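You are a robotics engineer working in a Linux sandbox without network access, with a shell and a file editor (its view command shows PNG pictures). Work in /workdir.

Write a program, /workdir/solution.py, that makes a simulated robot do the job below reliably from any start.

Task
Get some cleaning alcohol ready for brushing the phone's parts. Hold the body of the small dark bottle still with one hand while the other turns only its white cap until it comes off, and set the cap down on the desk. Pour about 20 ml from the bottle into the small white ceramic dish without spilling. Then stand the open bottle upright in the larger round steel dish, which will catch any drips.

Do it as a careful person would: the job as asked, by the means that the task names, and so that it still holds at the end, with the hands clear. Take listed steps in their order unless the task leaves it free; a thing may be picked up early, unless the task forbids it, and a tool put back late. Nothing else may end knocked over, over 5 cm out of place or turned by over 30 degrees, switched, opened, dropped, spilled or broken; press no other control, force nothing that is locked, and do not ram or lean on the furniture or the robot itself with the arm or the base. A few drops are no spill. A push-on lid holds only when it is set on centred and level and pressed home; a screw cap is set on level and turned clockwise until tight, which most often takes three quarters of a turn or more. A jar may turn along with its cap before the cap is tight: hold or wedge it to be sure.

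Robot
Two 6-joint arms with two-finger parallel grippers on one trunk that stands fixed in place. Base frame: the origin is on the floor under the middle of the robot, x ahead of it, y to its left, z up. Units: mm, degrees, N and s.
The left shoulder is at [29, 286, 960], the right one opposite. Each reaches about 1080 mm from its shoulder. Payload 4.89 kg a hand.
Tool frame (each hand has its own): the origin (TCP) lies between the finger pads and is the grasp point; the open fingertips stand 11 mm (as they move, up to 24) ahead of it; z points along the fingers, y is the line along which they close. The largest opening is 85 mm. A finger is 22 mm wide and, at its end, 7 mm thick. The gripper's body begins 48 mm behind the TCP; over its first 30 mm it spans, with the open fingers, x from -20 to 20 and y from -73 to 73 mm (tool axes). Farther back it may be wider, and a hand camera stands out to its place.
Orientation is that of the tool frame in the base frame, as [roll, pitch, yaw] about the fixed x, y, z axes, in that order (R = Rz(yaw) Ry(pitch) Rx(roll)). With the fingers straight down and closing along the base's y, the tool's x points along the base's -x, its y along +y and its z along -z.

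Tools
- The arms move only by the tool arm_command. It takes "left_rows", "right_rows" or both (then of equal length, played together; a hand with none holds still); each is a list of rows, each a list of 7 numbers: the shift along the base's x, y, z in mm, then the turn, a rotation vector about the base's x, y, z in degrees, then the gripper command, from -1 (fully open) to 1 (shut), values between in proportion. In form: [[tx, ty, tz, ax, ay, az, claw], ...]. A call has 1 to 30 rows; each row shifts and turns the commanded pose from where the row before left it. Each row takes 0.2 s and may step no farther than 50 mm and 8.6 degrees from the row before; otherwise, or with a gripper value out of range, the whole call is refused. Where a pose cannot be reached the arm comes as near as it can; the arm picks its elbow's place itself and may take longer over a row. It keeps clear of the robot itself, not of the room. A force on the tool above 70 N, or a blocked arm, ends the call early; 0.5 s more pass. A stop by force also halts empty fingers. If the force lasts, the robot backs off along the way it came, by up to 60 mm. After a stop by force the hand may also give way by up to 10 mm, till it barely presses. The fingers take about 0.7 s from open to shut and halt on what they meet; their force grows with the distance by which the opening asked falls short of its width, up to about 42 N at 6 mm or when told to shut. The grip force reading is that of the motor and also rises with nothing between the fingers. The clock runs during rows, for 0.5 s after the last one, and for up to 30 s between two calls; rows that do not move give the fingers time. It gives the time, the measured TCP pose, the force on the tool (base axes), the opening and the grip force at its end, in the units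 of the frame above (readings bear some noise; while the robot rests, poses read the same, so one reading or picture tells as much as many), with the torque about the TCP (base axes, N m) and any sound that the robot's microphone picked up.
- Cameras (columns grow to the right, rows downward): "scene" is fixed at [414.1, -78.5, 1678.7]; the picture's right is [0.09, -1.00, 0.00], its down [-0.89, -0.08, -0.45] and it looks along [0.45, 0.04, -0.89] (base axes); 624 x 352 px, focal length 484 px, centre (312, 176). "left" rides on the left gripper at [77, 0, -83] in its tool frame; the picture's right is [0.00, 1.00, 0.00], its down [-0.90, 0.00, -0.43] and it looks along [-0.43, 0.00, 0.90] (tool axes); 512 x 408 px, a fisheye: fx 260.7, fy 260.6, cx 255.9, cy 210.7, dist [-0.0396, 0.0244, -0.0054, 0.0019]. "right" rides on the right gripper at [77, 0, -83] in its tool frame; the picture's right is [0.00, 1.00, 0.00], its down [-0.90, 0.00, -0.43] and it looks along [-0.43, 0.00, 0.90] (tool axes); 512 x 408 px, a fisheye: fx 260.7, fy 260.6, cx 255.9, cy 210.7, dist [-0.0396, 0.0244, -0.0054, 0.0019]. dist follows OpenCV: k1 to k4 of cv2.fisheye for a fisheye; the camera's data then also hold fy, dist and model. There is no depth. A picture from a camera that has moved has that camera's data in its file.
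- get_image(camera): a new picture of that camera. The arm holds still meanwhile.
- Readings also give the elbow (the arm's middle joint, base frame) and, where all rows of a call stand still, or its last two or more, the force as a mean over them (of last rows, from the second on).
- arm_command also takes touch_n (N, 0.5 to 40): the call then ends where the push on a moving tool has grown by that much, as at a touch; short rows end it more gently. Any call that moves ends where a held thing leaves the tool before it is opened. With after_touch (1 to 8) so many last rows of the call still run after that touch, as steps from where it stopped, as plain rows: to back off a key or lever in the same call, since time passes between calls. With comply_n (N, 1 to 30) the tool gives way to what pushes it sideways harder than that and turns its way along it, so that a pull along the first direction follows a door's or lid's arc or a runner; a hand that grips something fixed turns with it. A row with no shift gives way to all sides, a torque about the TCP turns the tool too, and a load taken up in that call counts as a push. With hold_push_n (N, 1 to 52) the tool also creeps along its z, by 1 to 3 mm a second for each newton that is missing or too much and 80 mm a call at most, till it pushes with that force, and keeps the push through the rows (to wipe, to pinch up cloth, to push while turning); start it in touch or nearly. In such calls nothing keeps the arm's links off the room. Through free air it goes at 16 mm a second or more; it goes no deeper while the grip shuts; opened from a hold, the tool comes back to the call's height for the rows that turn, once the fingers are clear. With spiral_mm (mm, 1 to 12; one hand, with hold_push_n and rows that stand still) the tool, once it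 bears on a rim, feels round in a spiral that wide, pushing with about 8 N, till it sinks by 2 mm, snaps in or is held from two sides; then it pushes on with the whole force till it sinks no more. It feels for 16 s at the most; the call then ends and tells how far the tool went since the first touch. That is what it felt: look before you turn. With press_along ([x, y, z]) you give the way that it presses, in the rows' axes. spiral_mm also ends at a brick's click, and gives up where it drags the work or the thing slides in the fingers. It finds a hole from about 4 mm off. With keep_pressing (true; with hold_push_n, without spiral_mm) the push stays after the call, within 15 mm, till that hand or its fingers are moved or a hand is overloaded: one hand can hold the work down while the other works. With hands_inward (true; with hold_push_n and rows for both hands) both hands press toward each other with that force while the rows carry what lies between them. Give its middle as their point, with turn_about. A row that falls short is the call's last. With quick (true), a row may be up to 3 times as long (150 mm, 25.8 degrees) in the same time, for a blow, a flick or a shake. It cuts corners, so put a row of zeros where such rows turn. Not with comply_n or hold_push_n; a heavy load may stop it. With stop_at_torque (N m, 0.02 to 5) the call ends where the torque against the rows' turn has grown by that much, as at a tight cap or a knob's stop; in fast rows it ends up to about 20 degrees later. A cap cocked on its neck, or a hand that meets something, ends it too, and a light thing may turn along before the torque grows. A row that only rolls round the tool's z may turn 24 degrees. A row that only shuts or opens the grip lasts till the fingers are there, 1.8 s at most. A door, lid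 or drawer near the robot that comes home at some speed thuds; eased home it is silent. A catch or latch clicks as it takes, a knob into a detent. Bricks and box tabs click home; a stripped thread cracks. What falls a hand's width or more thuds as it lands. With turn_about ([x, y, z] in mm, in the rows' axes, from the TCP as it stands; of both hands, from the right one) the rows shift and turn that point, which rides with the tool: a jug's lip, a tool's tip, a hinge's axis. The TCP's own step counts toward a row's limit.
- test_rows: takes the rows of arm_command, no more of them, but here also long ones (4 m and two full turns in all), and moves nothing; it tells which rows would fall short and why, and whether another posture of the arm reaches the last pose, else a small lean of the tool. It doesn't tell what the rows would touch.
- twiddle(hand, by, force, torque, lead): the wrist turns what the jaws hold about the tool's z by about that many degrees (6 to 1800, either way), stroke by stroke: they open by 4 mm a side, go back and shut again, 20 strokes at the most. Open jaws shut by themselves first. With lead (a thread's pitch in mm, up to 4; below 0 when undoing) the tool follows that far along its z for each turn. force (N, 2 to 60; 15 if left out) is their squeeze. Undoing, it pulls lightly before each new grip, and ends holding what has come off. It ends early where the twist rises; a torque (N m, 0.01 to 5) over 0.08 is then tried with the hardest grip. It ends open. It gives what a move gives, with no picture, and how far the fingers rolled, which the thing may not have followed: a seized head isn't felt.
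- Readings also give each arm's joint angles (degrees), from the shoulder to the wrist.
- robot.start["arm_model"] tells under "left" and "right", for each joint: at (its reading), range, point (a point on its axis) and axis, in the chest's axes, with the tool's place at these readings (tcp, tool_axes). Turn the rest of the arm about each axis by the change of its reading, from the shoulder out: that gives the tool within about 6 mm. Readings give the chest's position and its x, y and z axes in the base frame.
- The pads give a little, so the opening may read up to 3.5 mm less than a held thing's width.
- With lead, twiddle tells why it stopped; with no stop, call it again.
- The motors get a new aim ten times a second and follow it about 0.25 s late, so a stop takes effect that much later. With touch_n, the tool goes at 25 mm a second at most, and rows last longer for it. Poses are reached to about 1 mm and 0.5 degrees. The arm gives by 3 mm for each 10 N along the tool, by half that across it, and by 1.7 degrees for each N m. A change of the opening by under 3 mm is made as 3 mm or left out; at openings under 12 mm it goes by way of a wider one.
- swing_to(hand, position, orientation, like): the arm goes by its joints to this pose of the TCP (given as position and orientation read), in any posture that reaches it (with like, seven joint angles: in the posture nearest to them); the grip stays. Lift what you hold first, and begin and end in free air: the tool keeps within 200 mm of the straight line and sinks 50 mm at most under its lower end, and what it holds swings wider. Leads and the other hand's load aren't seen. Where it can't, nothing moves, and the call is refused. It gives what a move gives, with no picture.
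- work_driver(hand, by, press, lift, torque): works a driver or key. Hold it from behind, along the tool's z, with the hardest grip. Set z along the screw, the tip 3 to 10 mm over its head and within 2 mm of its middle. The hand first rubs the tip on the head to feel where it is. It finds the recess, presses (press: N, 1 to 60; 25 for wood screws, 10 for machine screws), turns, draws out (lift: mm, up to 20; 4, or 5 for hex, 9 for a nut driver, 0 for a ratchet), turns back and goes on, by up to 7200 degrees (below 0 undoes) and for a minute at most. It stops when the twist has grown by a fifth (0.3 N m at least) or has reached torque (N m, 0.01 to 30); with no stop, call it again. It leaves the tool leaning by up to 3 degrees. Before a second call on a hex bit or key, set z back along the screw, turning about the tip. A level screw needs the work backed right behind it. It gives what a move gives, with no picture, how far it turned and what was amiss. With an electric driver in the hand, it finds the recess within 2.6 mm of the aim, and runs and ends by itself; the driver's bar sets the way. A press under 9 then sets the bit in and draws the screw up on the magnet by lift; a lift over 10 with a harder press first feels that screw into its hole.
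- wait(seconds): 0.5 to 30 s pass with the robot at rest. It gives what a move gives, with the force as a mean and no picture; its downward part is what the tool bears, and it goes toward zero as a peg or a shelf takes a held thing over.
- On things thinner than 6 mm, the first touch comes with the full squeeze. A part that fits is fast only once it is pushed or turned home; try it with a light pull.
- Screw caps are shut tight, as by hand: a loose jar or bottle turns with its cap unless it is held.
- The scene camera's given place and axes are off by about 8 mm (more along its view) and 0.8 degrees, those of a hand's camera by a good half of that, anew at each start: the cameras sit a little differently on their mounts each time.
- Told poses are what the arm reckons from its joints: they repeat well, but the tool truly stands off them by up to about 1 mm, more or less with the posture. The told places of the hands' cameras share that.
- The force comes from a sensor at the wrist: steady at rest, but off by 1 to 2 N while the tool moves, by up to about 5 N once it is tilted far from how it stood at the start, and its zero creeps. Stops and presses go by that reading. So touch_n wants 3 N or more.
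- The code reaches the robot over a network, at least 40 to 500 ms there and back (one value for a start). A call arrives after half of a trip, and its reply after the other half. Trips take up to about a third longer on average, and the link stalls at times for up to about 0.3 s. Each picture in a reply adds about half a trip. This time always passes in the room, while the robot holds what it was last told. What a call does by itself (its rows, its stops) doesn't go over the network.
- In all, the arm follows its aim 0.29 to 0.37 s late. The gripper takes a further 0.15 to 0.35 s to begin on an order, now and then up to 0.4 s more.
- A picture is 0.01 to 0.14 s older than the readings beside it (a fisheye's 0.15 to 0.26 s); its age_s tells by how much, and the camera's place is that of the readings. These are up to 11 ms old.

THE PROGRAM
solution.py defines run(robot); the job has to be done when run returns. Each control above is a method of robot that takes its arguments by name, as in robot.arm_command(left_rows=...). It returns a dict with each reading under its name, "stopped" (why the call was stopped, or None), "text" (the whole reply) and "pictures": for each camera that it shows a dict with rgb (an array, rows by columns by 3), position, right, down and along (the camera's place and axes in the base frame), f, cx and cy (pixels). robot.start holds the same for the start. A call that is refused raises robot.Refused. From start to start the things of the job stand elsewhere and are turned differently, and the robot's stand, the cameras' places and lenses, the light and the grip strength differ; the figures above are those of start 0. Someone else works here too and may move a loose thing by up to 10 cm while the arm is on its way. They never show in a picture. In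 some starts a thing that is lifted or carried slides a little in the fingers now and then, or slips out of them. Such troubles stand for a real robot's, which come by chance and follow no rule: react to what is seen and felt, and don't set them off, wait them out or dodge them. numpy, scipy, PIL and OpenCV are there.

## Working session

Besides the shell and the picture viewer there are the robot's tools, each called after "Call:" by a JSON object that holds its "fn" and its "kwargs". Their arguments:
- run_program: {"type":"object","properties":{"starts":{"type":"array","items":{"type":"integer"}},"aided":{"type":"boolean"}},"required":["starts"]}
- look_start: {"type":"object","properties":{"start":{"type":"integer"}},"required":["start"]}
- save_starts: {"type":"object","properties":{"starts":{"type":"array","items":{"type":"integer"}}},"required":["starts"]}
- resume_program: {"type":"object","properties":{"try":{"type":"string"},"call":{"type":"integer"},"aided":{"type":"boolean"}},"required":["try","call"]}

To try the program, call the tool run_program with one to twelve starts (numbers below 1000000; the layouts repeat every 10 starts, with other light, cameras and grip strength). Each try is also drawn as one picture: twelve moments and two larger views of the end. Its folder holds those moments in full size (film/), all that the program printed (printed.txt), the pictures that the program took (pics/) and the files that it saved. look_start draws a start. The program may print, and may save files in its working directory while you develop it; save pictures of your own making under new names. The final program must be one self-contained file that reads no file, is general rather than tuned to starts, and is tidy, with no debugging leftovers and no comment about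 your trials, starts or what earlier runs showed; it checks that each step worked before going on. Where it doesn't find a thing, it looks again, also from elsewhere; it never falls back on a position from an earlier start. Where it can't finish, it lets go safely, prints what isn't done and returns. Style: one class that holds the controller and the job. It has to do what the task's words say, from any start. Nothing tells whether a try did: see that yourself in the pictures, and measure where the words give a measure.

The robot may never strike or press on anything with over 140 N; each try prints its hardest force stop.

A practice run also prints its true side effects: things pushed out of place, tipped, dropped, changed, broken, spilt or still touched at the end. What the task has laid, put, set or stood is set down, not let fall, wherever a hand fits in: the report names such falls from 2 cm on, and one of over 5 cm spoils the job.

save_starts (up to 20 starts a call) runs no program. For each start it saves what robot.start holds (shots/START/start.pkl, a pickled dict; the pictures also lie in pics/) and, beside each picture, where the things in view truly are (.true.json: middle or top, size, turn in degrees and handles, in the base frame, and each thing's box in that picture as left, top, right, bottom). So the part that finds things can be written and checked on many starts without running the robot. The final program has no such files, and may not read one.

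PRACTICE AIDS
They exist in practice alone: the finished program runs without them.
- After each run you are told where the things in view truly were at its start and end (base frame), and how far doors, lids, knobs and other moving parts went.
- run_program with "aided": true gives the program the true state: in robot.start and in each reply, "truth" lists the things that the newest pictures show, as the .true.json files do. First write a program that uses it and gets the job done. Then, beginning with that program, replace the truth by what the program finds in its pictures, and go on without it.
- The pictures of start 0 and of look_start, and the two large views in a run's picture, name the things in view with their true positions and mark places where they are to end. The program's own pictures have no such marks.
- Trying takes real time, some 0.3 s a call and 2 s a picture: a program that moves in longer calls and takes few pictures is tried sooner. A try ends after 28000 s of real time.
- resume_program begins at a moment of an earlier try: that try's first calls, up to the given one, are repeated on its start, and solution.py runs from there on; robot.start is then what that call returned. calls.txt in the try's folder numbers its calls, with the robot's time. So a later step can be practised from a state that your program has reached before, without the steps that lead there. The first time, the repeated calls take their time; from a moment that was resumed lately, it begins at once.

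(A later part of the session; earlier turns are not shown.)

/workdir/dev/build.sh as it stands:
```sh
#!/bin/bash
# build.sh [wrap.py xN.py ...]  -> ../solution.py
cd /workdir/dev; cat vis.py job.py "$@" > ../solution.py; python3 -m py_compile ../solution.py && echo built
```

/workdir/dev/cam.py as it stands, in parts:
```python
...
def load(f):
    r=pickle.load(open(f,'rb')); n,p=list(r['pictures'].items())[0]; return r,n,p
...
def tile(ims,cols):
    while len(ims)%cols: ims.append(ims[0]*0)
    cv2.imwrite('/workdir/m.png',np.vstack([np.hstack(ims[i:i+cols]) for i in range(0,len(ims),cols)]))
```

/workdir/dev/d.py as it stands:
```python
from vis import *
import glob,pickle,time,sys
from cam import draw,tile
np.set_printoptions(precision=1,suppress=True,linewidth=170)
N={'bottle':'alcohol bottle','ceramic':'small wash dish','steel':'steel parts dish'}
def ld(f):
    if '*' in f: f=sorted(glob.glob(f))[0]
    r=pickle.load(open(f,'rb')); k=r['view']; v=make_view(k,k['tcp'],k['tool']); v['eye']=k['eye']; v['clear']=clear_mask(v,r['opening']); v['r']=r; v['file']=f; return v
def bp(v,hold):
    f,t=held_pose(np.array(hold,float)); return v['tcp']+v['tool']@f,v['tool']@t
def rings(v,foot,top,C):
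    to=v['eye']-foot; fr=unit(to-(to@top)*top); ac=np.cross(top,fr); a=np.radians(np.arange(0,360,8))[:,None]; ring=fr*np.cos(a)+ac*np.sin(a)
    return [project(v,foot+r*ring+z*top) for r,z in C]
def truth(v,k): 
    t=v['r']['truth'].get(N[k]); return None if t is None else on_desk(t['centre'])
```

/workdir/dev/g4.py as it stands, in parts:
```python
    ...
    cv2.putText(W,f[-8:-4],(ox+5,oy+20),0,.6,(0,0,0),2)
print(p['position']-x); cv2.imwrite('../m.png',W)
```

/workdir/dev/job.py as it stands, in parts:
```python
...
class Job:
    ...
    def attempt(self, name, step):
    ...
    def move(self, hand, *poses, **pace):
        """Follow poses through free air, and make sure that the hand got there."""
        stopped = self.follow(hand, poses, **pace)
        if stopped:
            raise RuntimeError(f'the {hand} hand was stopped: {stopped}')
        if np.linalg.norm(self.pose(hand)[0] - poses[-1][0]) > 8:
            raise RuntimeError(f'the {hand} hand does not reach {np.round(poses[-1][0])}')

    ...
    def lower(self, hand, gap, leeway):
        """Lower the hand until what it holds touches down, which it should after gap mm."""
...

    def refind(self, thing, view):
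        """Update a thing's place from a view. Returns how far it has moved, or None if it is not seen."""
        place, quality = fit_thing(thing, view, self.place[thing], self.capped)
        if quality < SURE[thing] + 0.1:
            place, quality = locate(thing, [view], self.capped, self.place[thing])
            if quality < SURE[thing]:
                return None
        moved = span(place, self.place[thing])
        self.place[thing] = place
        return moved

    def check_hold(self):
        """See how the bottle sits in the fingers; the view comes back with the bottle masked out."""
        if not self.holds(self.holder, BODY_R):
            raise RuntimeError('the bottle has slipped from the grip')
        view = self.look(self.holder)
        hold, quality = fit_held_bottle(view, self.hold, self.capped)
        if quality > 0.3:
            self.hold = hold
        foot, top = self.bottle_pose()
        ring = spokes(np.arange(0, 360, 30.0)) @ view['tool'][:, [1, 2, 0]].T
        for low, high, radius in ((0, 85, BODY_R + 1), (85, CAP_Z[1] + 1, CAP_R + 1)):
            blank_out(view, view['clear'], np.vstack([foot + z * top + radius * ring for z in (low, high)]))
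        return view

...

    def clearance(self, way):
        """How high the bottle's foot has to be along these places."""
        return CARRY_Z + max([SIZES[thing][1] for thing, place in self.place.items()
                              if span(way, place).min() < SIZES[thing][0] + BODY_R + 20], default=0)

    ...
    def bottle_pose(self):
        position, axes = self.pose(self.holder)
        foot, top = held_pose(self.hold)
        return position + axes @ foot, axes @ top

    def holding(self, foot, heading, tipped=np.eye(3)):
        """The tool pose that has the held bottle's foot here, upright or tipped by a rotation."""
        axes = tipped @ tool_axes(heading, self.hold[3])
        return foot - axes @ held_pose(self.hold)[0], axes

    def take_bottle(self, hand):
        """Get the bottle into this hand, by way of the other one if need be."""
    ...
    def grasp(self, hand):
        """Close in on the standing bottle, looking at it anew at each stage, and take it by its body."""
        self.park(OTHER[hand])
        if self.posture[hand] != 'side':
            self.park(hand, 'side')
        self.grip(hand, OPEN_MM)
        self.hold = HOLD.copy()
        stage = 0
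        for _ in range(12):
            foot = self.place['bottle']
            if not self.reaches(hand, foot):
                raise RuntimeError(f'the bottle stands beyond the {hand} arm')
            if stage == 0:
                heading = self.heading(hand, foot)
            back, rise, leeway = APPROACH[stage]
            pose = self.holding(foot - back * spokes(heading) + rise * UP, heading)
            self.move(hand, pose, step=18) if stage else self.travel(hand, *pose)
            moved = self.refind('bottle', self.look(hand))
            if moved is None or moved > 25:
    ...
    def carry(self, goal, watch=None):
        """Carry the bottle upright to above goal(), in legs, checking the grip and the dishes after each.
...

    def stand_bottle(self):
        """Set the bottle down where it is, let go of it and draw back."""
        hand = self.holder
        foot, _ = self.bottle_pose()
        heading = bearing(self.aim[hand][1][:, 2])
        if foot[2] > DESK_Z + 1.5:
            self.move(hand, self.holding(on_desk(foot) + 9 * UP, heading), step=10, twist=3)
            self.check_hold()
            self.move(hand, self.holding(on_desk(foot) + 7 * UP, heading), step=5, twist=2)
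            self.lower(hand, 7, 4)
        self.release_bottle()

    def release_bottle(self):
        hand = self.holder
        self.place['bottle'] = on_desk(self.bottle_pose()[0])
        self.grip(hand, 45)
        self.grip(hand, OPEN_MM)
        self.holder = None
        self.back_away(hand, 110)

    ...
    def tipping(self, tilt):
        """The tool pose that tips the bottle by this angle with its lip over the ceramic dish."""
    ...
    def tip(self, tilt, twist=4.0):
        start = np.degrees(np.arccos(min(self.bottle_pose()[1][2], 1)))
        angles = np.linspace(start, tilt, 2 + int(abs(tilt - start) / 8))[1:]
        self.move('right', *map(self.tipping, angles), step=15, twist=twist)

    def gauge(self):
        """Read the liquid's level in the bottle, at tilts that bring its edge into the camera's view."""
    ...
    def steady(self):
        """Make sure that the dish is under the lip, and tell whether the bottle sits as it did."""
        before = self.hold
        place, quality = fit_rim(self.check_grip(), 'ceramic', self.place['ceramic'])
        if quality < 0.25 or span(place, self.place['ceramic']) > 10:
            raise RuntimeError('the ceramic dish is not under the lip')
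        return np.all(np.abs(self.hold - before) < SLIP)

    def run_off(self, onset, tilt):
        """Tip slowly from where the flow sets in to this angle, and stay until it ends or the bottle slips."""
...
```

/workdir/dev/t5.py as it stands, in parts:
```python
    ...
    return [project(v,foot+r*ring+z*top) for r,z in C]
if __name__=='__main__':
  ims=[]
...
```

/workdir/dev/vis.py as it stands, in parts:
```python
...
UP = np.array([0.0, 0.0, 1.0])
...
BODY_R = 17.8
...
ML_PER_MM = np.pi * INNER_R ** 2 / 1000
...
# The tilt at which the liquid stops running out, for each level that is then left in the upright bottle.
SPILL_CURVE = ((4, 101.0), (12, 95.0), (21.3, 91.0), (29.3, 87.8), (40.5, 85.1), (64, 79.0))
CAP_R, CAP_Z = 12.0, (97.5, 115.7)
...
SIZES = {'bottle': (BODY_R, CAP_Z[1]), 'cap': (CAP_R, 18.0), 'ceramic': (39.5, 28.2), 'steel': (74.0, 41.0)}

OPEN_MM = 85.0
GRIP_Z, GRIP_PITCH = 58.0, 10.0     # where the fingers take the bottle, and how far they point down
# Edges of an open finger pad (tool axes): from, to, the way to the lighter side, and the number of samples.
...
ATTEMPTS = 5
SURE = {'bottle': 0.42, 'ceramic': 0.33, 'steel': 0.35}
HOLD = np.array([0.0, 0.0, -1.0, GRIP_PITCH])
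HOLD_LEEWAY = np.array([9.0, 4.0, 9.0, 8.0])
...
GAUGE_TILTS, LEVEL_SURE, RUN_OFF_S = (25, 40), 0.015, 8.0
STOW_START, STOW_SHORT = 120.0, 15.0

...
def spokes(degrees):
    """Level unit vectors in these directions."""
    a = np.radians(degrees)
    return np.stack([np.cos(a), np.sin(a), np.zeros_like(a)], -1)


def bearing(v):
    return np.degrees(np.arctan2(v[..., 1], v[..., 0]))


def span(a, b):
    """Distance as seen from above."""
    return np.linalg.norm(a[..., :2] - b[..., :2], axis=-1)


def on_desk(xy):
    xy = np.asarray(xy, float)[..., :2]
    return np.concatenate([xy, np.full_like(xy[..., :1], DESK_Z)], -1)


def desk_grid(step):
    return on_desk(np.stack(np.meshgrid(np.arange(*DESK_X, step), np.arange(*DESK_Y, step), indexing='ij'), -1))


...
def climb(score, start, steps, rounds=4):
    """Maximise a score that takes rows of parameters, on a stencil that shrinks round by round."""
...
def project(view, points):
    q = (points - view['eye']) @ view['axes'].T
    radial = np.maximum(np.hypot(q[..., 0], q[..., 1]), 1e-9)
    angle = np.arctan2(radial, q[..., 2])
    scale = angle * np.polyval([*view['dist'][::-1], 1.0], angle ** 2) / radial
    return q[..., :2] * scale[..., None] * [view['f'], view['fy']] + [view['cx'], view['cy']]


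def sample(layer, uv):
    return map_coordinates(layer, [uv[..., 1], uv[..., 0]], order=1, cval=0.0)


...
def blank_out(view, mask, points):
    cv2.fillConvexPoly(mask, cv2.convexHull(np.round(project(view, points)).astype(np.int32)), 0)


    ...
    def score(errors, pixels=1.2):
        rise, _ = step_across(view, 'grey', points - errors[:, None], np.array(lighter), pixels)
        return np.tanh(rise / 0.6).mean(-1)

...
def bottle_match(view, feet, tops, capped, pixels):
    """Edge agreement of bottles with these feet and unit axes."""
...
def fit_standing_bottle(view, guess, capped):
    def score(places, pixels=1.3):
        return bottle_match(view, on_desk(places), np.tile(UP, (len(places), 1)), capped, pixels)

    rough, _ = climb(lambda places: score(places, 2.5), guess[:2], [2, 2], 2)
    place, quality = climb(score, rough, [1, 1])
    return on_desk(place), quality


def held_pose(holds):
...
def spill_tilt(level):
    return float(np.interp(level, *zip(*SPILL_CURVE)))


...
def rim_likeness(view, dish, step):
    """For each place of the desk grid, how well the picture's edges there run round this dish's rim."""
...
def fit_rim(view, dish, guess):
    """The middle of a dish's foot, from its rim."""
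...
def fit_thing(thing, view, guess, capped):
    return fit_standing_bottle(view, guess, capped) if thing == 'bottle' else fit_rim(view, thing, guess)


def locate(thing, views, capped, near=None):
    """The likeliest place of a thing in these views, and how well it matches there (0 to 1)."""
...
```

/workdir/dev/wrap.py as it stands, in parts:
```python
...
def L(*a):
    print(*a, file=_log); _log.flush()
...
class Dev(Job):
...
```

View /workdir/m.png

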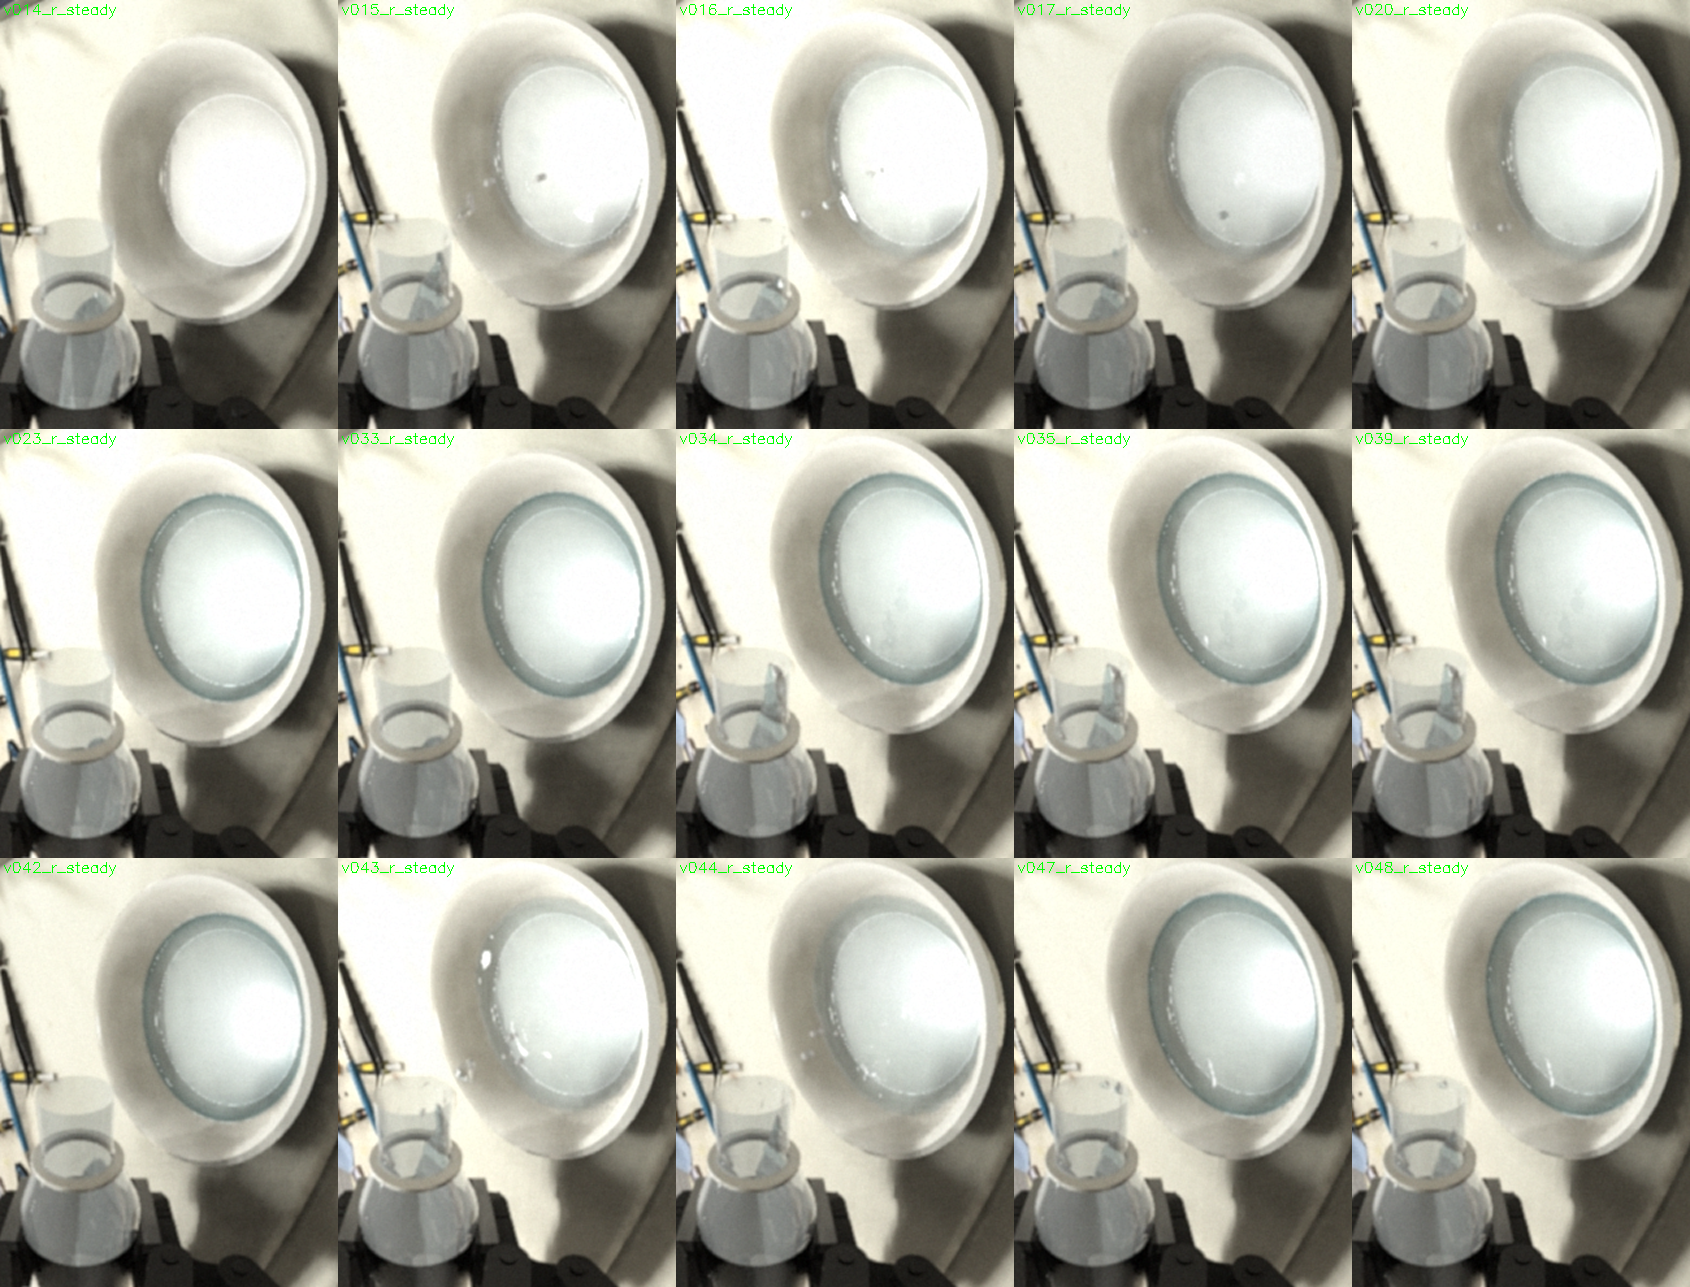

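```bash
cd /workdir/dev
python3 - <<'E'
s=open('job.py').read()
def rep(a,b,cnt=1):
    global s
    assert s.count(a)>=1,a
    s=s.replace(a,b,cnt)
def between(a,b,new):
    global s
    i=s.index(a); j=s.index(b,i); s=s[:i]+new+s[j:]
between("    def refind(","    def check_hold(",'''    def refind(self, thing, view):
        """Update a thing's place from a view. Returns how far it has moved, or None if it is not seen."""
        known = self.place[thing]
        place, quality = fit_thing(thing, view, known, self.capped)
        if quality < LIKELY[thing] or span(place, known) > 10:
            place, quality = locate(thing, [view], self.capped, known)
            if quality < SURE[thing]:
                return None
        self.place[thing] = self.ground(place) if thing == 'bottle' else place
        return span(place, known)

''')
rep('''    def clearance(self, way):''','''    def ground(self, point):
        """The spot under a point on which the bottle can stand: the desk, or the steel dish's floor."""
        inside = 'steel' in self.place and span(point, self.place['steel']) < SIZES['steel'][0] - BODY_R
        return on_desk(point) + inside * STEEL_FLOOR * UP

    def clearance(self, way):''')
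between("    def stand_bottle(","    def release_bottle(",'''    def stand_bottle(self):
        """Set the bottle down where it is, let go of it and draw back."""
        hand = self.holder
        foot, _ = self.bottle_pose()
        spot, heading = self.ground(foot), bearing(self.aim[hand][1][:, 2])
        if foot[2] > spot[2] + 1.5:
            self.move(hand, self.holding(spot + 12 * UP, heading), step=10, twist=3)
            self.check_hold()
            self.move(hand, self.holding(spot + 10 * UP, heading), step=5, twist=2)
            self.lower(hand, 10, 5)
        self.release_bottle()

''')
rep("self.place['bottle'] = on_desk(self.bottle_pose()[0])","self.place['bottle'] = self.ground(self.bottle_pose()[0])")
rep("            foot = self.place['bottle']\n            if not self.reaches","            foot = self.place['bottle'] = self.ground(self.place['bottle'])\n            if not self.reaches")
rep("        self.place[thing] = self.ground(place) if thing == 'bottle' else place\n","        self.place[thing] = place\n")
rep("if quality < 0.25 or span","if quality < 0.15 or span")
open('job.py','w').write(s)
s=open('vis.py').read()
rep("SURE = {'bottle': 0.42, 'ceramic': 0.33, 'steel': 0.35}\n","SURE = {'bottle': 0.42, 'ceramic': 0.40, 'steel': 0.38}\nLIKELY = {'bottle': 0.36, 'ceramic': 0.3, 'steel': 0.42}\n")
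rep("\nOPEN_MM =","STEEL_FLOOR = 14.0\n\nOPEN_MM =")
rep("STOW_START, STOW_SHORT = 120.0, 15.0","STOW_START, STOW_SHORT = 120.0, 10.0")
rep('''    def score(places, pixels=1.3):
        return bottle_match(view, on_desk(places), np.tile(UP, (len(places), 1)), capped, pixels)

    rough, _ = climb(lambda places: score(places, 2.5), guess[:2], [2, 2], 2)
    place, quality = climb(score, rough, [1, 1])
    return on_desk(place), quality
''','''    def score(places, pixels=1.3):
        return bottle_match(view, on_desk(places) + raised, np.tile(UP, (len(places), 1)), capped, pixels)

    raised = guess - on_desk(guess)
    rough, _ = climb(lambda places: score(places, 2.5), guess[:2], [2, 2], 2)
    place, quality = climb(score, rough, [1, 1])
    return on_desk(place) + raised, quality
''')
rep("SPILL_CURVE = ((4, 101.0), (12, 95.0), (21.3, 91.0), (29.3, 87.8), (40.5, 85.1), (64, 79.0))","SPILL_CURVE = ((4, 100.0), (14.4, 93.0), (24.4, 89.0), (30, 87.6), (40.5, 85.1), (64, 79.0))")
open('vis.py','w').write(s)
E
cat > x2.py <<'E'
def _pour(s):
    s.take_bottle('right'); s.carry(s.pour_stand, 'ceramic')
    level = s.full_level = s.gauge()
    s.run_off(spill_tilt(level), 88.2)
    level = s.gauge(); L('PULSE start', level)
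    k = int(s.full_level * 5) % 2
    for extra, rows in ([(4, 0), (4, 3), (4, 6), (4, 9)] if k else [(5.5, 0), (5.5, 2), (5.5, 4), (5.5, 6)]):
        on = spill_tilt(level)
        s.tip(on - 5); s.steady()
        s.move('right', s.tipping(on), *[s.tipping(on + extra)] * (rows + 1), s.tipping(on - 8), step=15, twist=2.01)
        new = s.gauge(); L(f'PULSE extra {extra} rows {rows} level {level:.1f} -> {new:.1f}  ml {(level-new)*ML_PER_MM:.1f}'); level = new
    s.tip(0)
Dev.pour = _pour
E
./build.sh wrap.py x2.py
```

```text
built
```

Call:
{"fn": "run_program", "kwargs": {"starts": [44,45,46,49,51], "aided": true}}

```text
start 44: the program ran to its end; ended at 403 s after 241 calls; force stops 0; side effects: none; picture: runs/013_start44/film.png
truly, at the start (base frame, mm): alcohol bottle middle [818.0, -46.0, 806.0], turned -2.0 degrees; small wash dish middle [837.0, -354.0, 765.0], turned 84.0 degrees; steel parts dish middle [810.0, 191.0, 771.0], turned -72.0 degrees; bottle cap middle [818.0, -46.0, 857.0], turned -2.0 degrees; curved tweezers middle [971.0, -280.0, 758.0], turned 138.0 degrees; metal spudger middle [981.0, -230.0, 754.0], turned -158.0 degrees; curved tweezers leg middle [980.0, -279.0, 756.0], turned to -0.0 degrees (shut 0.0, open 6.0); blue double brush middle [988.0, -203.0, 759.0], turned -63.0 degrees; charger switch middle [975.0, -449.0, 770.0], slid to 0.0 (shut 0.0, open 14.0)
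truly, at the end (base frame, mm): alcohol bottle middle [837.0, -233.0, 806.0], turned -13.0 degrees; small wash dish middle [837.0, -354.0, 765.0], turned 84.0 degrees; steel parts dish middle [810.0, 191.0, 771.0], turned -72.0 degrees; new phone battery middle [850.0, -600.0, 753.0], turned -78.0 degrees
truly, parts that move: curved tweezers leg turns from 0 (shut) to 6 (open) degrees: -0 at the start, -0 to -0 on the way, -0 at the end; charger switch slides from 0 (shut) to 14 (open) mm: 0 at the start, 0 to 0 on the way, 0 at the end; screwdriver swivel turns from 0 (shut) to 360 (open) degrees: 0 at the start, 0 to 0 on the way, 0 at the end; straight tweezers leg turns from 0 (shut) to 8 (open) degrees: -0 at the start, -0 to -0 on the way, -0 at the end; phone power key slides from 0 (shut) to 1 (open) mm: -0 at the start, -0 to -0 on the way, -0 at the end; long volume key slides from 0 (shut) to 1 (open) mm: -0 at the start, -0 to -0 on the way, -0 at the end; broad tweezers leg turns from 0 (shut) to 4 (open) degrees: -0 at the start, -0 to -0 on the way, -0 at the end
Trouble in pouring 20 ml into the ceramic dish: the level in the bottle cannot be read
Trouble in pouring 20 ml into the ceramic dish: the level in the bottle cannot be read
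Trouble in pouring 20 ml into the ceramic dish: the level in the bottle cannot be read
Trouble in pouring 20 ml into the ceramic dish: the level in the bottle cannot be read
Not done: pouring 20 ml into the ceramic dish; standing the bottle in the steel dish

start 45: the program ran to its end; ended at 359 s after 244 calls; force stops 0; side effects: none; picture: runs/013_start45/film.png
truly, at the start (base frame, mm): alcohol bottle middle [820.0, 22.0, 806.0], turned -78.0 degrees; small wash dish middle [751.0, -277.0, 765.0], turned 71.0 degrees; steel parts dish middle [776.0, 228.0, 771.0], turned 84.0 degrees; bottle cap middle [820.0, 22.0, 857.0], turned -78.0 degrees; old phone battery middle [920.0, 150.0, 753.0], turned -16.0 degrees; speaker module middle [921.0, 116.0, 757.0], turned 26.0 degrees; black board cover middle [904.0, 80.0, 752.0], turned 159.0 degrees
truly, at the end (base frame, mm): alcohol bottle middle [750.0, -154.0, 806.0], turned -84.0 degrees; small wash dish middle [751.0, -277.0, 765.0], turned 71.0 degrees; steel parts dish middle [776.0, 228.0, 771.0], turned 84.0 degrees; bottle cap middle [740.0, 110.0, 759.0], turned 100.0 degrees; curved tweezers middle [921.0, -380.0, 758.0], turned 138.0 degrees; curved tweezers leg middle [930.0, -379.0, 756.0], turned to -0.0 degrees (shut 0.0, open 6.0); customer phone middle [810.0, 660.0, 754.0], turned -78.0 degrees; metal spudger middle [931.0, -330.0, 754.0], turned -158.0 degrees; charger switch middle [925.0, -549.0, 770.0], slid to 0.0 (shut 0.0, open 14.0); blue double brush middle [938.0, -303.0, 759.0], turned -63.0 degrees
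truly, parts that move: curved tweezers leg turns from 0 (shut) to 6 (open) degrees: -0 at the start, -0 to -0 on the way, -0 at the end; charger switch slides from 0 (shut) to 14 (open) mm: 0 at the start, 0 to 0 on the way, 0 at the end; screwdriver swivel turns from 0 (shut) to 360 (open) degrees: 0 at the start, 0 to 0 on the way, 0 at the end; long volume key slides from 0 (shut) to 1 (open) mm: -0 at the start, -0 to -0 on the way, -0 at the end; phone power key slides from 0 (shut) to 1 (open) mm: -0 at the start, -0 to -0 on the way, -0 at the end
Trouble in pouring 20 ml into the ceramic dish: the level in the bottle cannot be read
Trouble in pouring 20 ml into the ceramic dish: the level in the bottle cannot be read
Trouble in pouring 20 ml into the ceramic dish: the level in the bottle cannot be read
Trouble in pouring 20 ml into the ceramic dish: the level in the bottle cannot be read
Not done: pouring 20 ml into the ceramic dish; standing the bottle in the steel dish

start 46: the program ran to its end; ended at 511 s after 318 calls; force stops 0; side effects: none; picture: runs/013_start46/film.png
truly, at the start (base frame, mm): alcohol bottle middle [826.0, -62.0, 806.0], turned -102.0 degrees; small wash dish middle [796.0, -291.0, 765.0], turned -112.0 degrees; steel parts dish middle [774.0, 224.0, 771.0], turned 7.0 degrees; bottle cap middle [826.0, -62.0, 857.0], turned -102.0 degrees; black board cover middle [904.0, 130.0, 752.0], turned 159.0 degrees; old phone battery middle [920.0, 200.0, 753.0], turned -16.0 degrees; speaker module middle [921.0, 166.0, 757.0], turned 26.0 degrees
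truly, at the end (base frame, mm): alcohol bottle middle [794.0, -169.0, 806.0], turned -116.0 degrees; small wash dish middle [796.0, -291.0, 765.0], turned -112.0 degrees; steel parts dish middle [774.0, 224.0, 771.0], turned 7.0 degrees; new phone battery middle [800.0, -650.0, 753.0], turned -78.0 degrees; charger switch middle [925.0, -499.0, 770.0], slid to 0.0 (shut 0.0, open 14.0); curved tweezers middle [921.0, -330.0, 758.0], turned 138.0 degrees; curved tweezers leg middle [930.0, -330.0, 756.0], turned to -0.0 degrees (shut 0.0, open 6.0); metal spudger middle [931.0, -280.0, 754.0], turned -158.0 degrees
truly, parts that move: charger switch slides from 0 (shut) to 14 (open) mm: 0 at the start, 0 to 0 on the way, 0 at the end; curved tweezers leg turns from 0 (shut) to 6 (open) degrees: -0 at the start, -0 to -0 on the way, -0 at the end; screwdriver swivel turns from 0 (shut) to 360 (open) degrees: 0 at the start, 0 to 0 on the way, 0 at the end; phone power key slides from 0 (shut) to 1 (open) mm: -0 at the start, -0 to -0 on the way, -0 at the end; straight tweezers leg turns from 0 (shut) to 8 (open) degrees: -0 at the start, -0 to -0 on the way, -0 at the end; long volume key slides from 0 (shut) to 1 (open) mm: -0 at the start, -0 to -0 on the way, -0 at the end; broad tweezers leg turns from 0 (shut) to 4 (open) degrees: -0 at the start, -0 to -0 on the way, -0 at the end
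Trouble in pouring 20 ml into the ceramic dish: the bottle has slid too far in the fingers
Trouble in pouring 20 ml into the ceramic dish: the level in the bottle cannot be read
Trouble in pouring 20 ml into the ceramic dish: the level in the bottle cannot be read
Trouble in pouring 20 ml into the ceramic dish: the level in the bottle cannot be read
Not done: pouring 20 ml into the ceramic dish; standing the bottle in the steel dish

start 49: the program ran to its end; ended at 422 s after 281 calls; force stops 0; side effects: none; picture: runs/013_start49/film.png
truly, at the start (base frame, mm): alcohol bottle middle [843.0, 27.0, 806.0], turned -67.0 degrees; small wash dish middle [778.0, -215.0, 765.0], turned -108.0 degrees; steel parts dish middle [817.0, 234.0, 771.0], turned -93.0 degrees; bottle cap middle [843.0, 27.0, 857.0], turned -67.0 degrees
truly, at the end (base frame, mm): alcohol bottle middle [783.0, -99.0, 806.0], turned -81.0 degrees; small wash dish middle [778.0, -215.0, 765.0], turned -108.0 degrees; steel parts dish middle [817.0, 234.0, 771.0], turned -93.0 degrees; bottle cap middle [793.0, 139.0, 759.0], turned 138.0 degrees
truly, parts that move: curved tweezers leg turns from 0 (shut) to 6 (open) degrees: -0 at the start, -0 to -0 on the way, -0 at the end; screwdriver swivel turns from 0 (shut) to 360 (open) degrees: 0 at the start, 0 to 0 on the way, 0 at the end; long volume key slides from 0 (shut) to 1 (open) mm: -0 at the start, -0 to -0 on the way, -0 at the end; phone power key slides from 0 (shut) to 1 (open) mm: -0 at the start, -0 to -0 on the way, -0 at the end
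Trouble in setting the cap down: the left hand was stopped: stopped in row 6 (left hand): the held thing left the tool; the commanded pose is now the measured one
Trouble in pouring 20 ml into the ceramic dish: the level in the bottle cannot be read
Trouble in pouring 20 ml into the ceramic dish: the level in the bottle cannot be read
Trouble in pouring 20 ml into the ceramic dish: the level in the bottle cannot be read
Trouble in pouring 20 ml into the ceramic dish: the level in the bottle cannot be read
Not done: pouring 20 ml into the ceramic dish; standing the bottle in the steel dish

start 51: the program ran to its end; ended at 381 s after 246 calls; force stops 0; side effects: none; picture: runs/013_start51/film.png
truly, at the start (base frame, mm): alcohol bottle middle [860.0, -130.0, 806.0], turned 110.0 degrees; small wash dish middle [839.0, -331.0, 765.0], turned -82.0 degrees; steel parts dish middle [879.0, 324.0, 771.0], turned -174.0 degrees; bottle cap middle [860.0, -130.0, 857.0], turned 110.0 degrees
truly, at the end (base frame, mm): alcohol bottle middle [837.0, -208.0, 806.0], turned 104.0 degrees; small wash dish middle [839.0, -331.0, 765.0], turned -82.0 degrees; steel parts dish middle [879.0, 324.0, 771.0], turned -174.0 degrees
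truly, parts that move: curved tweezers leg turns from 0 (shut) to 6 (open) degrees: -0 at the start, -0 to -0 on the way, -0 at the end; charger switch slides from 0 (shut) to 14 (open) mm: 0 at the start, 0 to 0 on the way, 0 at the end; screwdriver swivel turns from 0 (shut) to 360 (open) degrees: 0 at the start, 0 to 0 on the way, 0 at the end; straight tweezers leg turns from 0 (shut) to 8 (open) degrees: -0 at the start, -0 to -0 on the way, -0 at the end; phone power key slides from 0 (shut) to 1 (open) mm: -0 at the start, -0 to -0 on the way, -0 at the end; long volume key slides from 0 (shut) to 1 (open) mm: -0 at the start, -0 to -0 on the way, -0 at the end; broad tweezers leg turns from 0 (shut) to 4 (open) degrees: -0 at the start, -0 to -0 on the way, -0 at the end
Trouble in pouring 20 ml into the ceramic dish: the level in the bottle cannot be read
Trouble in pouring 20 ml into the ceramic dish: the level in the bottle cannot be read
Trouble in pouring 20 ml into the ceramic dish: the level in the bottle cannot be read
Trouble in pouring 20 ml into the ceramic dish: the level in the bottle cannot be read
Not done: pouring 20 ml into the ceramic dish; standing the bottle in the steel dish
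```

```bash
cd /workdir; for d in runs/013_*; do echo == $d; grep -E 'PULSE|MOVED|END|^Runtime' $d/log.txt | cut -c1-130; done
```

```text
== runs/013_start44
PULSE start 29.200000000000024
PULSE extra 5.5 rows 0 level 29.2 -> 24.4  ml 4.0
PULSE extra 5.5 rows 2 level 24.4 -> 18.2  ml 5.2
PULSE extra 5.5 rows 4 level 18.2 -> 11.6  ml 5.5
    new = s.gauge(); L(f'PULSE extra {extra} rows {rows} level {level:.1f} -> {new:.1f}  ml {(level-new)*ML_PER_MM:.1f}'); level =
RuntimeError: the level in the bottle cannot be read
RuntimeError: the level in the bottle cannot be read
RuntimeError: the level in the bottle cannot be read
RuntimeError: the level in the bottle cannot be read
END poured 0.0 full 41.60000000000004 t 402.7 calls 241
== runs/013_start45
PULSE start 27.00000000000002
PULSE extra 5.5 rows 0 level 27.0 -> 23.0  ml 3.3
PULSE extra 5.5 rows 2 level 23.0 -> 18.4  ml 3.8
PULSE extra 5.5 rows 4 level 18.4 -> 12.2  ml 5.2
    new = s.gauge(); L(f'PULSE extra {extra} rows {rows} level {level:.1f} -> {new:.1f}  ml {(level-new)*ML_PER_MM:.1f}'); level =
RuntimeError: the level in the bottle cannot be read
RuntimeError: the level in the bottle cannot be read
RuntimeError: the level in the bottle cannot be read
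RuntimeError: the level in the bottle cannot be read
END poured 0.0 full 40.400000000000034 t 359.3 calls 244
== runs/013_start46
MOVED bottle cap [769.0, 49.0, 761.0] [772.0, 46.0, 759.0] call 39 t 90.0
PULSE start 30.400000000000023
PULSE extra 4 rows 0 level 30.4 -> 29.0  ml 1.2
PULSE extra 4 rows 3 level 29.0 -> 24.8  ml 3.5
PULSE extra 4 rows 6 level 24.8 -> 19.2  ml 4.7
    new = s.gauge(); L(f'PULSE extra {extra} rows {rows} level {level:.1f} -> {new:.1f}  ml {(level-new)*ML_PER_MM:.1f}'); level =
RuntimeError: the bottle has slid too far in the fingers
PULSE start 12.400000000000007
PULSE extra 5.5 rows 0 level 12.4 -> 8.4  ml 3.3
    new = s.gauge(); L(f'PULSE extra {extra} rows {rows} level {level:.1f} -> {new:.1f}  ml {(level-new)*ML_PER_MM:.1f}'); level =
RuntimeError: the level in the bottle cannot be read
RuntimeError: the level in the bottle cannot be read
    level = s.gauge(); L('PULSE start', level)
RuntimeError: the level in the bottle cannot be read
END poured 0.0 full 4.0 t 510.5 calls 318
== runs/013_start49
RuntimeError: the left hand was stopped: stopped in row 6 (left hand): the held thing left the tool; the commanded pose is now the
PULSE start 29.600000000000023
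PULSE extra 5.5 rows 0 level 29.6 -> 24.4  ml 4.3
PULSE extra 5.5 rows 2 level 24.4 -> 19.0  ml 4.5
    new = s.gauge(); L(f'PULSE extra {extra} rows {rows} level {level:.1f} -> {new:.1f}  ml {(level-new)*ML_PER_MM:.1f}'); level =
RuntimeError: the level in the bottle cannot be read
RuntimeError: the level in the bottle cannot be read
RuntimeError: the level in the bottle cannot be read
    level = s.gauge(); L('PULSE start', level)
RuntimeError: the level in the bottle cannot be read
END poured 0.0 full 11.000000000000007 t 422.1 calls 281
== runs/013_start51
PULSE start 28.40000000000002
PULSE extra 5.5 rows 0 level 28.4 -> 24.0  ml 3.7
PULSE extra 5.5 rows 2 level 24.0 -> 18.0  ml 5.0
PULSE extra 5.5 rows 4 level 18.0 -> 10.2  ml 6.5
    new = s.gauge(); L(f'PULSE extra {extra} rows {rows} level {level:.1f} -> {new:.1f}  ml {(level-new)*ML_PER_MM:.1f}'); level =
RuntimeError: the level in the bottle cannot be read
RuntimeError: the level in the bottle cannot be read
RuntimeError: the level in the bottle cannot be read
RuntimeError: the level in the bottle cannot be read
END poured 0.0 full 48.00000000000004 t 381.1 calls 246
```

```bash
cd /workdir; grep -n -A16 'twidd' runs/013_start49/log.txt | grep -E '#|MOVED|TEXT' | cut -c1-260; echo; grep -h LEVEL runs/013_start4[4569]/log.txt runs/013_start51/log.txt | awk '$2<17' | awk '{printf "%s/%s/%s  ", $2,$3,$8}'; echo; grep -A9 'twidd' runs/013_start46/log.txt | cut -c1-160; python3 - <<'E'
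import pickle,glob
r=pickle.load(open(sorted(glob.glob('runs/013_start49/v0*.pkl'))[12],'rb')); print(r['truth']['bottle cap'], r['place'])
E
ls runs/013_start49/film; sed -n 28,40p runs/013_start49/calls.txt | cut -c1-200
```

```text
30:#29 t64 open_bottle/attempt twidd l [836.6  32.4 896.6] [-178.6   -3.4  -50. ] F [-0.2 -0.2 -0.5] o 23.6 31.9 q [ 17  57   0  42 103  89 148] it has come off its thread and is still held 
31-      TEXT fingers rolled: -340.0 strokes: 3 stopped: it has come off its thread and is still held
32-#30 t66 move/unscrew arm_c l [834.2  33.3 931.7] [-178.6   -3.4  -50. ] F [-0.1  0.1 -0.4] o 23.6 32.1 q [ 18  55   0  40  99  89 148]  
33-#31 t67 move/lay_cap arm_c l [834.1  33.4 974.5] [-178.6   -3.4  -50. ] F [-0.1 -0.1 -0.7] o 23.6 32.2 q [ 18  55   0  34  93  89 148]  
34-#32 t70 move/carry arm_c r [804.8 -48.9 822.4] [177.7 -79.9  28.7] F [ 1.1  3.  -0.1] o 34.0 32.1 q [ 14  49   0  86  35 -77  -3]  
40-#35 t73 move/carry arm_c r [779.7 -95.2 823.5] [177.8 -79.9  26.1] F [ 1.8  2.8 -0.8] o 34.0 31.4 q [ 10  45   0  95  39 -77  -3]  
45-#38 t77 move/travel arm_c l [831.9  36.3 965. ] [-177.9   -2.8  -80.8] F [-0.1 -0.1  0.6] o 0.0 25.6 q [ 17  54   0  36  94  88 116] stopped in row 6 (left hand): the held thing left the tool; the commanded pose is now the measured one 
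46-      TEXT left joints allow a turn about the tool's z of: [290.0, -50.0] heard: thud stopped in row 6 (left hand): the held thing left the tool; the commanded pose is now the measured one

15.2/0.007/25.0  11.6/0.040/40.2  12.8/0.047/24.9  10.8/0.049/40.1  12.2/0.052/24.7  13.0/0.032/25.2  12.6/0.047/39.9  13.0/0.030/24.9  12.4/0.048/39.9  8.6/0.033/24.8  8.4/0.038/39.8  4.4/0.030/25.5  4.0/0.013/40.2  13.4/0.007/40.5  15.0/0.006/25.1  11.0/0.031/40.0  14.6/0.007/25.2  11.2/0.028/40.2  12.8/0.022/25.2  10.2/0.042/40.1  
#35 t78 open_bottle/attempt twidd l [809.3 -50.5 895.1] [-177.8   -7.8  -50.2] F [ 0.1 -0.5  0. ] o 23.2 31.0 q [ 23  57   0  44 109  88 153] it has come off it
      TEXT fingers rolled: -340.0 strokes: 3 stopped: it has come off its thread and is still held
#36 t80 move/unscrew arm_c l [805.3 -47.5 929.4] [-177.8   -7.8  -50.2] F [ 0.2 -0.5 -0.7] o 23.2 31.9 q [ 23  55   0  42 105  88 153]  
#37 t86 move/travel arm_c l [769.   48.7 790.7] [180.   -0.1 150.3] F [ 0.7 -0.5  0.4] o 23.2 30.9 q [ 18  53   0  64 117  90 -12]  
#38 t88 lower/lay_cap arm_c l [768.8  48.7 773.9] [180.   -0.1 150.3] F [ 0.2 -0.4  1.6] o 23.2 31.6 q [ 18  55   0  64 119  90 -12] stopped in row 8 (left hand
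      TEXT left joints allow a turn about the tool's z of: [160.0, -180.0] stopped in row 8 (left hand): the force on the tool changed by as much as was asked; 
MOVED bottle cap [769.0, 49.0, 761.0] [772.0, 46.0, 759.0] call 39 t 90.0
#39 t90 lay_cap/attempt arm_c l [768.8  48.6 773.9] [-180.    -0.1  149.8] F [0.1 0.  0.3] o 40.3 0.2 q [ 18  55   0  64 119  90 -12]  
#40 t94 move/travel arm_c l [ 590.2  399.8 1019.4] [179.8   0.1 179.8] F [ 0.6 -0.4 -0.5] o 40.3 0.1 q [-12   5   0 103 108  90 -12]  
#41 t98 move/carry arm_c r [ 801.9 -147.1  823. ] [180.  -79.8 -29.7] F [-0.3 -1.3 -0.7] o 33.6 29.7 q [  24   58    0   68   18 -143   14]  
{'name': 'bottle cap', 'centre': [793.0, 139.0, 759.0], 'size': [24.0, 24.0, 18.0], 'yaw': 138.0, 'tilt': 180, 'foot_top_z': [750.0, 768.0]} {'ceramic': array([ 778.   , -215.875,  750.   ]), 'steel': array([817.5  , 231.875, 750.   ]), 'bottle': array([785.91644703, -96.08950643, 750.        ])}
00_0s.png
01_26s.png
02_64s.png
03_89s.png
04_108s.png
05_137s.png
06_162s.png
07_204s.png
08_245s.png
09_305s.png
10_358s.png
11_422s.png
28 40.8 s arm_command
29 64.3 s twiddle
30 66.2 s arm_command
31 67.4 s arm_command
32 69.8 s arm_command
33 70.9 s wait
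34 71.1 s get_image
35 73.4 s arm_command
36 74.5 s wait
37 74.6 s get_image
38 76.6 s arm_command
39 81.5 s arm_command
40 83.5 s arm_command
```

```bash
cd /workdir/dev
cat >> d.py <<'E'
def ldm(f):
    v=ld(f); r=v['r']
    if r['holder']==r['hand']:
        foot,top=bp(v,r['hold']); ring=spokes(np.arange(0,360,30.0))@v['tool'][:,[1,2,0]].T
        for low,high,radius in ((0,85,BODY_R+1),(85,CAP_Z[1]+1,CAP_R+1)): blank_out(v,v['clear'],np.vstack([foot+z*top+radius*ring for z in (low,high)]))
    return v
E
cat > t13.py <<'E'
from d import *
from multiprocessing import Pool
def one(f):
    v=ldm(f); out=[]; rng=np.random.default_rng(0)
    for dish in ('ceramic','steel'):
        T=truth(v,dish)
        if T is None: continue
        R,H=SIZES[dish]; share=sample(v['clear'],project(v,T+R*spokes(np.arange(0,360,5.))+H*UP)).mean()
        p,q=fit_rim(v,dish,T); fl=0
        for k in range(12):
            g=T+rng.uniform(20,100)*spokes(rng.uniform(0,360)); pp,qq=fit_rim(v,dish,g)
            if span(pp,g)<10: fl=max(fl,qq)
        lp,lq=locate(dish,[v],False,T)
        # best false peak
        m,seen=rim_likeness(v,dish,1.5); grid=desk_grid(1.5); tl=(m*seen)[span(grid,T)<12].max()
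        m=m*seen*(span(grid,T)>15)*(span(grid,T)<230); best=(0,0,0,None)
        for k in range(4):
            i=np.unravel_index(m.argmax(),m.shape); pp,qq=fit_rim(v,dish,grid[i])
            if span(pp,T)>12 and min(qq,m[i])>best[0]: best=(min(qq,m[i]),qq,m[i],pp)
            m[span(grid,grid[i])<10]=0
        out.append((f,dish,share,span(v['eye'],T),q,tl,span(p,T),fl,best))
    return out
if __name__=='__main__':
    fs=[]
    for d in sorted(glob.glob('../runs/01[2-9]_*')):
        a=sorted(glob.glob(d+'/v*attempt.pkl'))[:2]+sorted(glob.glob(d+'/v*carry.pkl'))[:14]+sorted(glob.glob(d+'/v*steady.pkl'))[:14:4]; fs+=a
    with Pool(2) as P: res=sum(P.map(one,fs),[])
    pickle.dump(res,open('t13.pkl','wb'))
    for dish in ('ceramic','steel'):
        for tag in ('attempt','carry','steady'):
            R=[r for r in res if r[1]==dish and tag in r[0]]
            vis=[r for r in R if r[2]>0.7 and r[3]<450]
            pc=lambda x: np.round(np.percentile(x,[0,5,25,50]),2).tolist() if len(x) else None
            hi=lambda x: np.round(np.percentile(x,[90,98,100]),2).tolist()
            print(dish,tag,len(vis),'/',len(R),'true q',pc([r[4] for r in vis]),'like',pc([r[5] for r in vis]),'| false local',hi([r[7] for r in R]),'false locate',hi([r[8][0] for r in R]))
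E
time python3 t13.py
```

```text
ceramic attempt 22 / 22 true q [0.24, 0.34, 0.38, 0.52] like [0.46, 0.46, 0.58, 0.63] | false local [0.35, 0.39, 0.39] false locate [0.33, 0.36, 0.37]
ceramic carry 37 / 112 true q [0.38, 0.4, 0.47, 0.52] like [0.46, 0.49, 0.6, 0.62] | false local [0.31, 0.38, 0.43] false locate [0.44, 0.52, 0.55]
ceramic steady 39 / 39 true q [0.26, 0.42, 0.51, 0.66] like [0.54, 0.59, 0.66, 0.69] | false local [0.46, 0.53, 0.54] false locate [0.36, 0.39, 0.39]
steel attempt 8 / 22 true q [0.6, 0.62, 0.66, 0.69] like [0.6, 0.61, 0.65, 0.67] | false local [0.48, 0.5, 0.51] false locate [0.47, 0.48, 0.49]
steel carry 19 / 112 true q [0.5, 0.52, 0.58, 0.62] like [0.28, 0.31, 0.51, 0.6] | false local [0.35, 0.42, 0.46] false locate [0.33, 0.41, 0.47]
steel steady 0 / 39 true q None like None | false local [0.25, 0.38, 0.44] false locate [0.22, 0.26, 0.27]
real	0m38.321s
user	1m12.157s
sys	0m3.484s
```

```bash
cd /workdir/dev
cat > t14.py <<'E'
from d import *
res=pickle.load(open('t13.pkl','rb'))
def crop(v,P,dish,txt):
    R,H=SIZES[dish]; uv=project(v,P+R*spokes(np.arange(0,360,15.))+H*UP); c=uv.mean(0); h=int(max(np.ptp(uv,axis=0).max()*0.9,30))
    im=cv2.copyMakeBorder(v['rgb'][:,:,::-1].copy(),300,300,300,300,0); x,y=(c+300).astype(int); k=180/(2*h)
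    im=cv2.resize(im[y-h:y+h,x-h:x+h],(180,180),interpolation=cv2.INTER_CUBIC)
    for p in (uv+300-[x-h,y-h]+.5)*k: cv2.circle(im,(int(p[0]),int(p[1])),1,(0,0,255),-1)
    cv2.putText(im,txt,(2,12),0,.42,(0,160,0),1); return im
rows=[]
def pick(R,n):
    seen={};o=[]
    for r in R:
        k=r[0].split('/')[2]
        if seen.get(k,0)<2: o.append(r); seen[k]=seen.get(k,0)+1
    return o[:n]
for dish in ('ceramic','steel'):
    R=pick(sorted([r for r in res if r[1]==dish],key=lambda r:-r[8][0]),8)
    rows.append([crop(ldm(r[0]),r[8][3],dish,f"F {r[0].split('/')[2][-2:]} {r[0].split('/')[3][:4]} q{r[8][1]:.2f} l{r[8][2]:.2f}") for r in R])
    R=pick(sorted([r for r in res if r[1]==dish and r[2]>.7 and r[3]<450],key=lambda r:min(r[4],r[5])),8)
    rows.append([crop(ldm(r[0]),truth(ld(r[0]),dish),dish,f"T {r[0].split('/')[2][-2:]} {r[0].split('/')[3][:4]} q{r[4]:.2f} l{r[5]:.2f}") for r in R])
cv2.imwrite('../m.png',np.vstack([np.hstack(r) for r in rows]))
E
python3 t14.py
```

```text
(no output)
```

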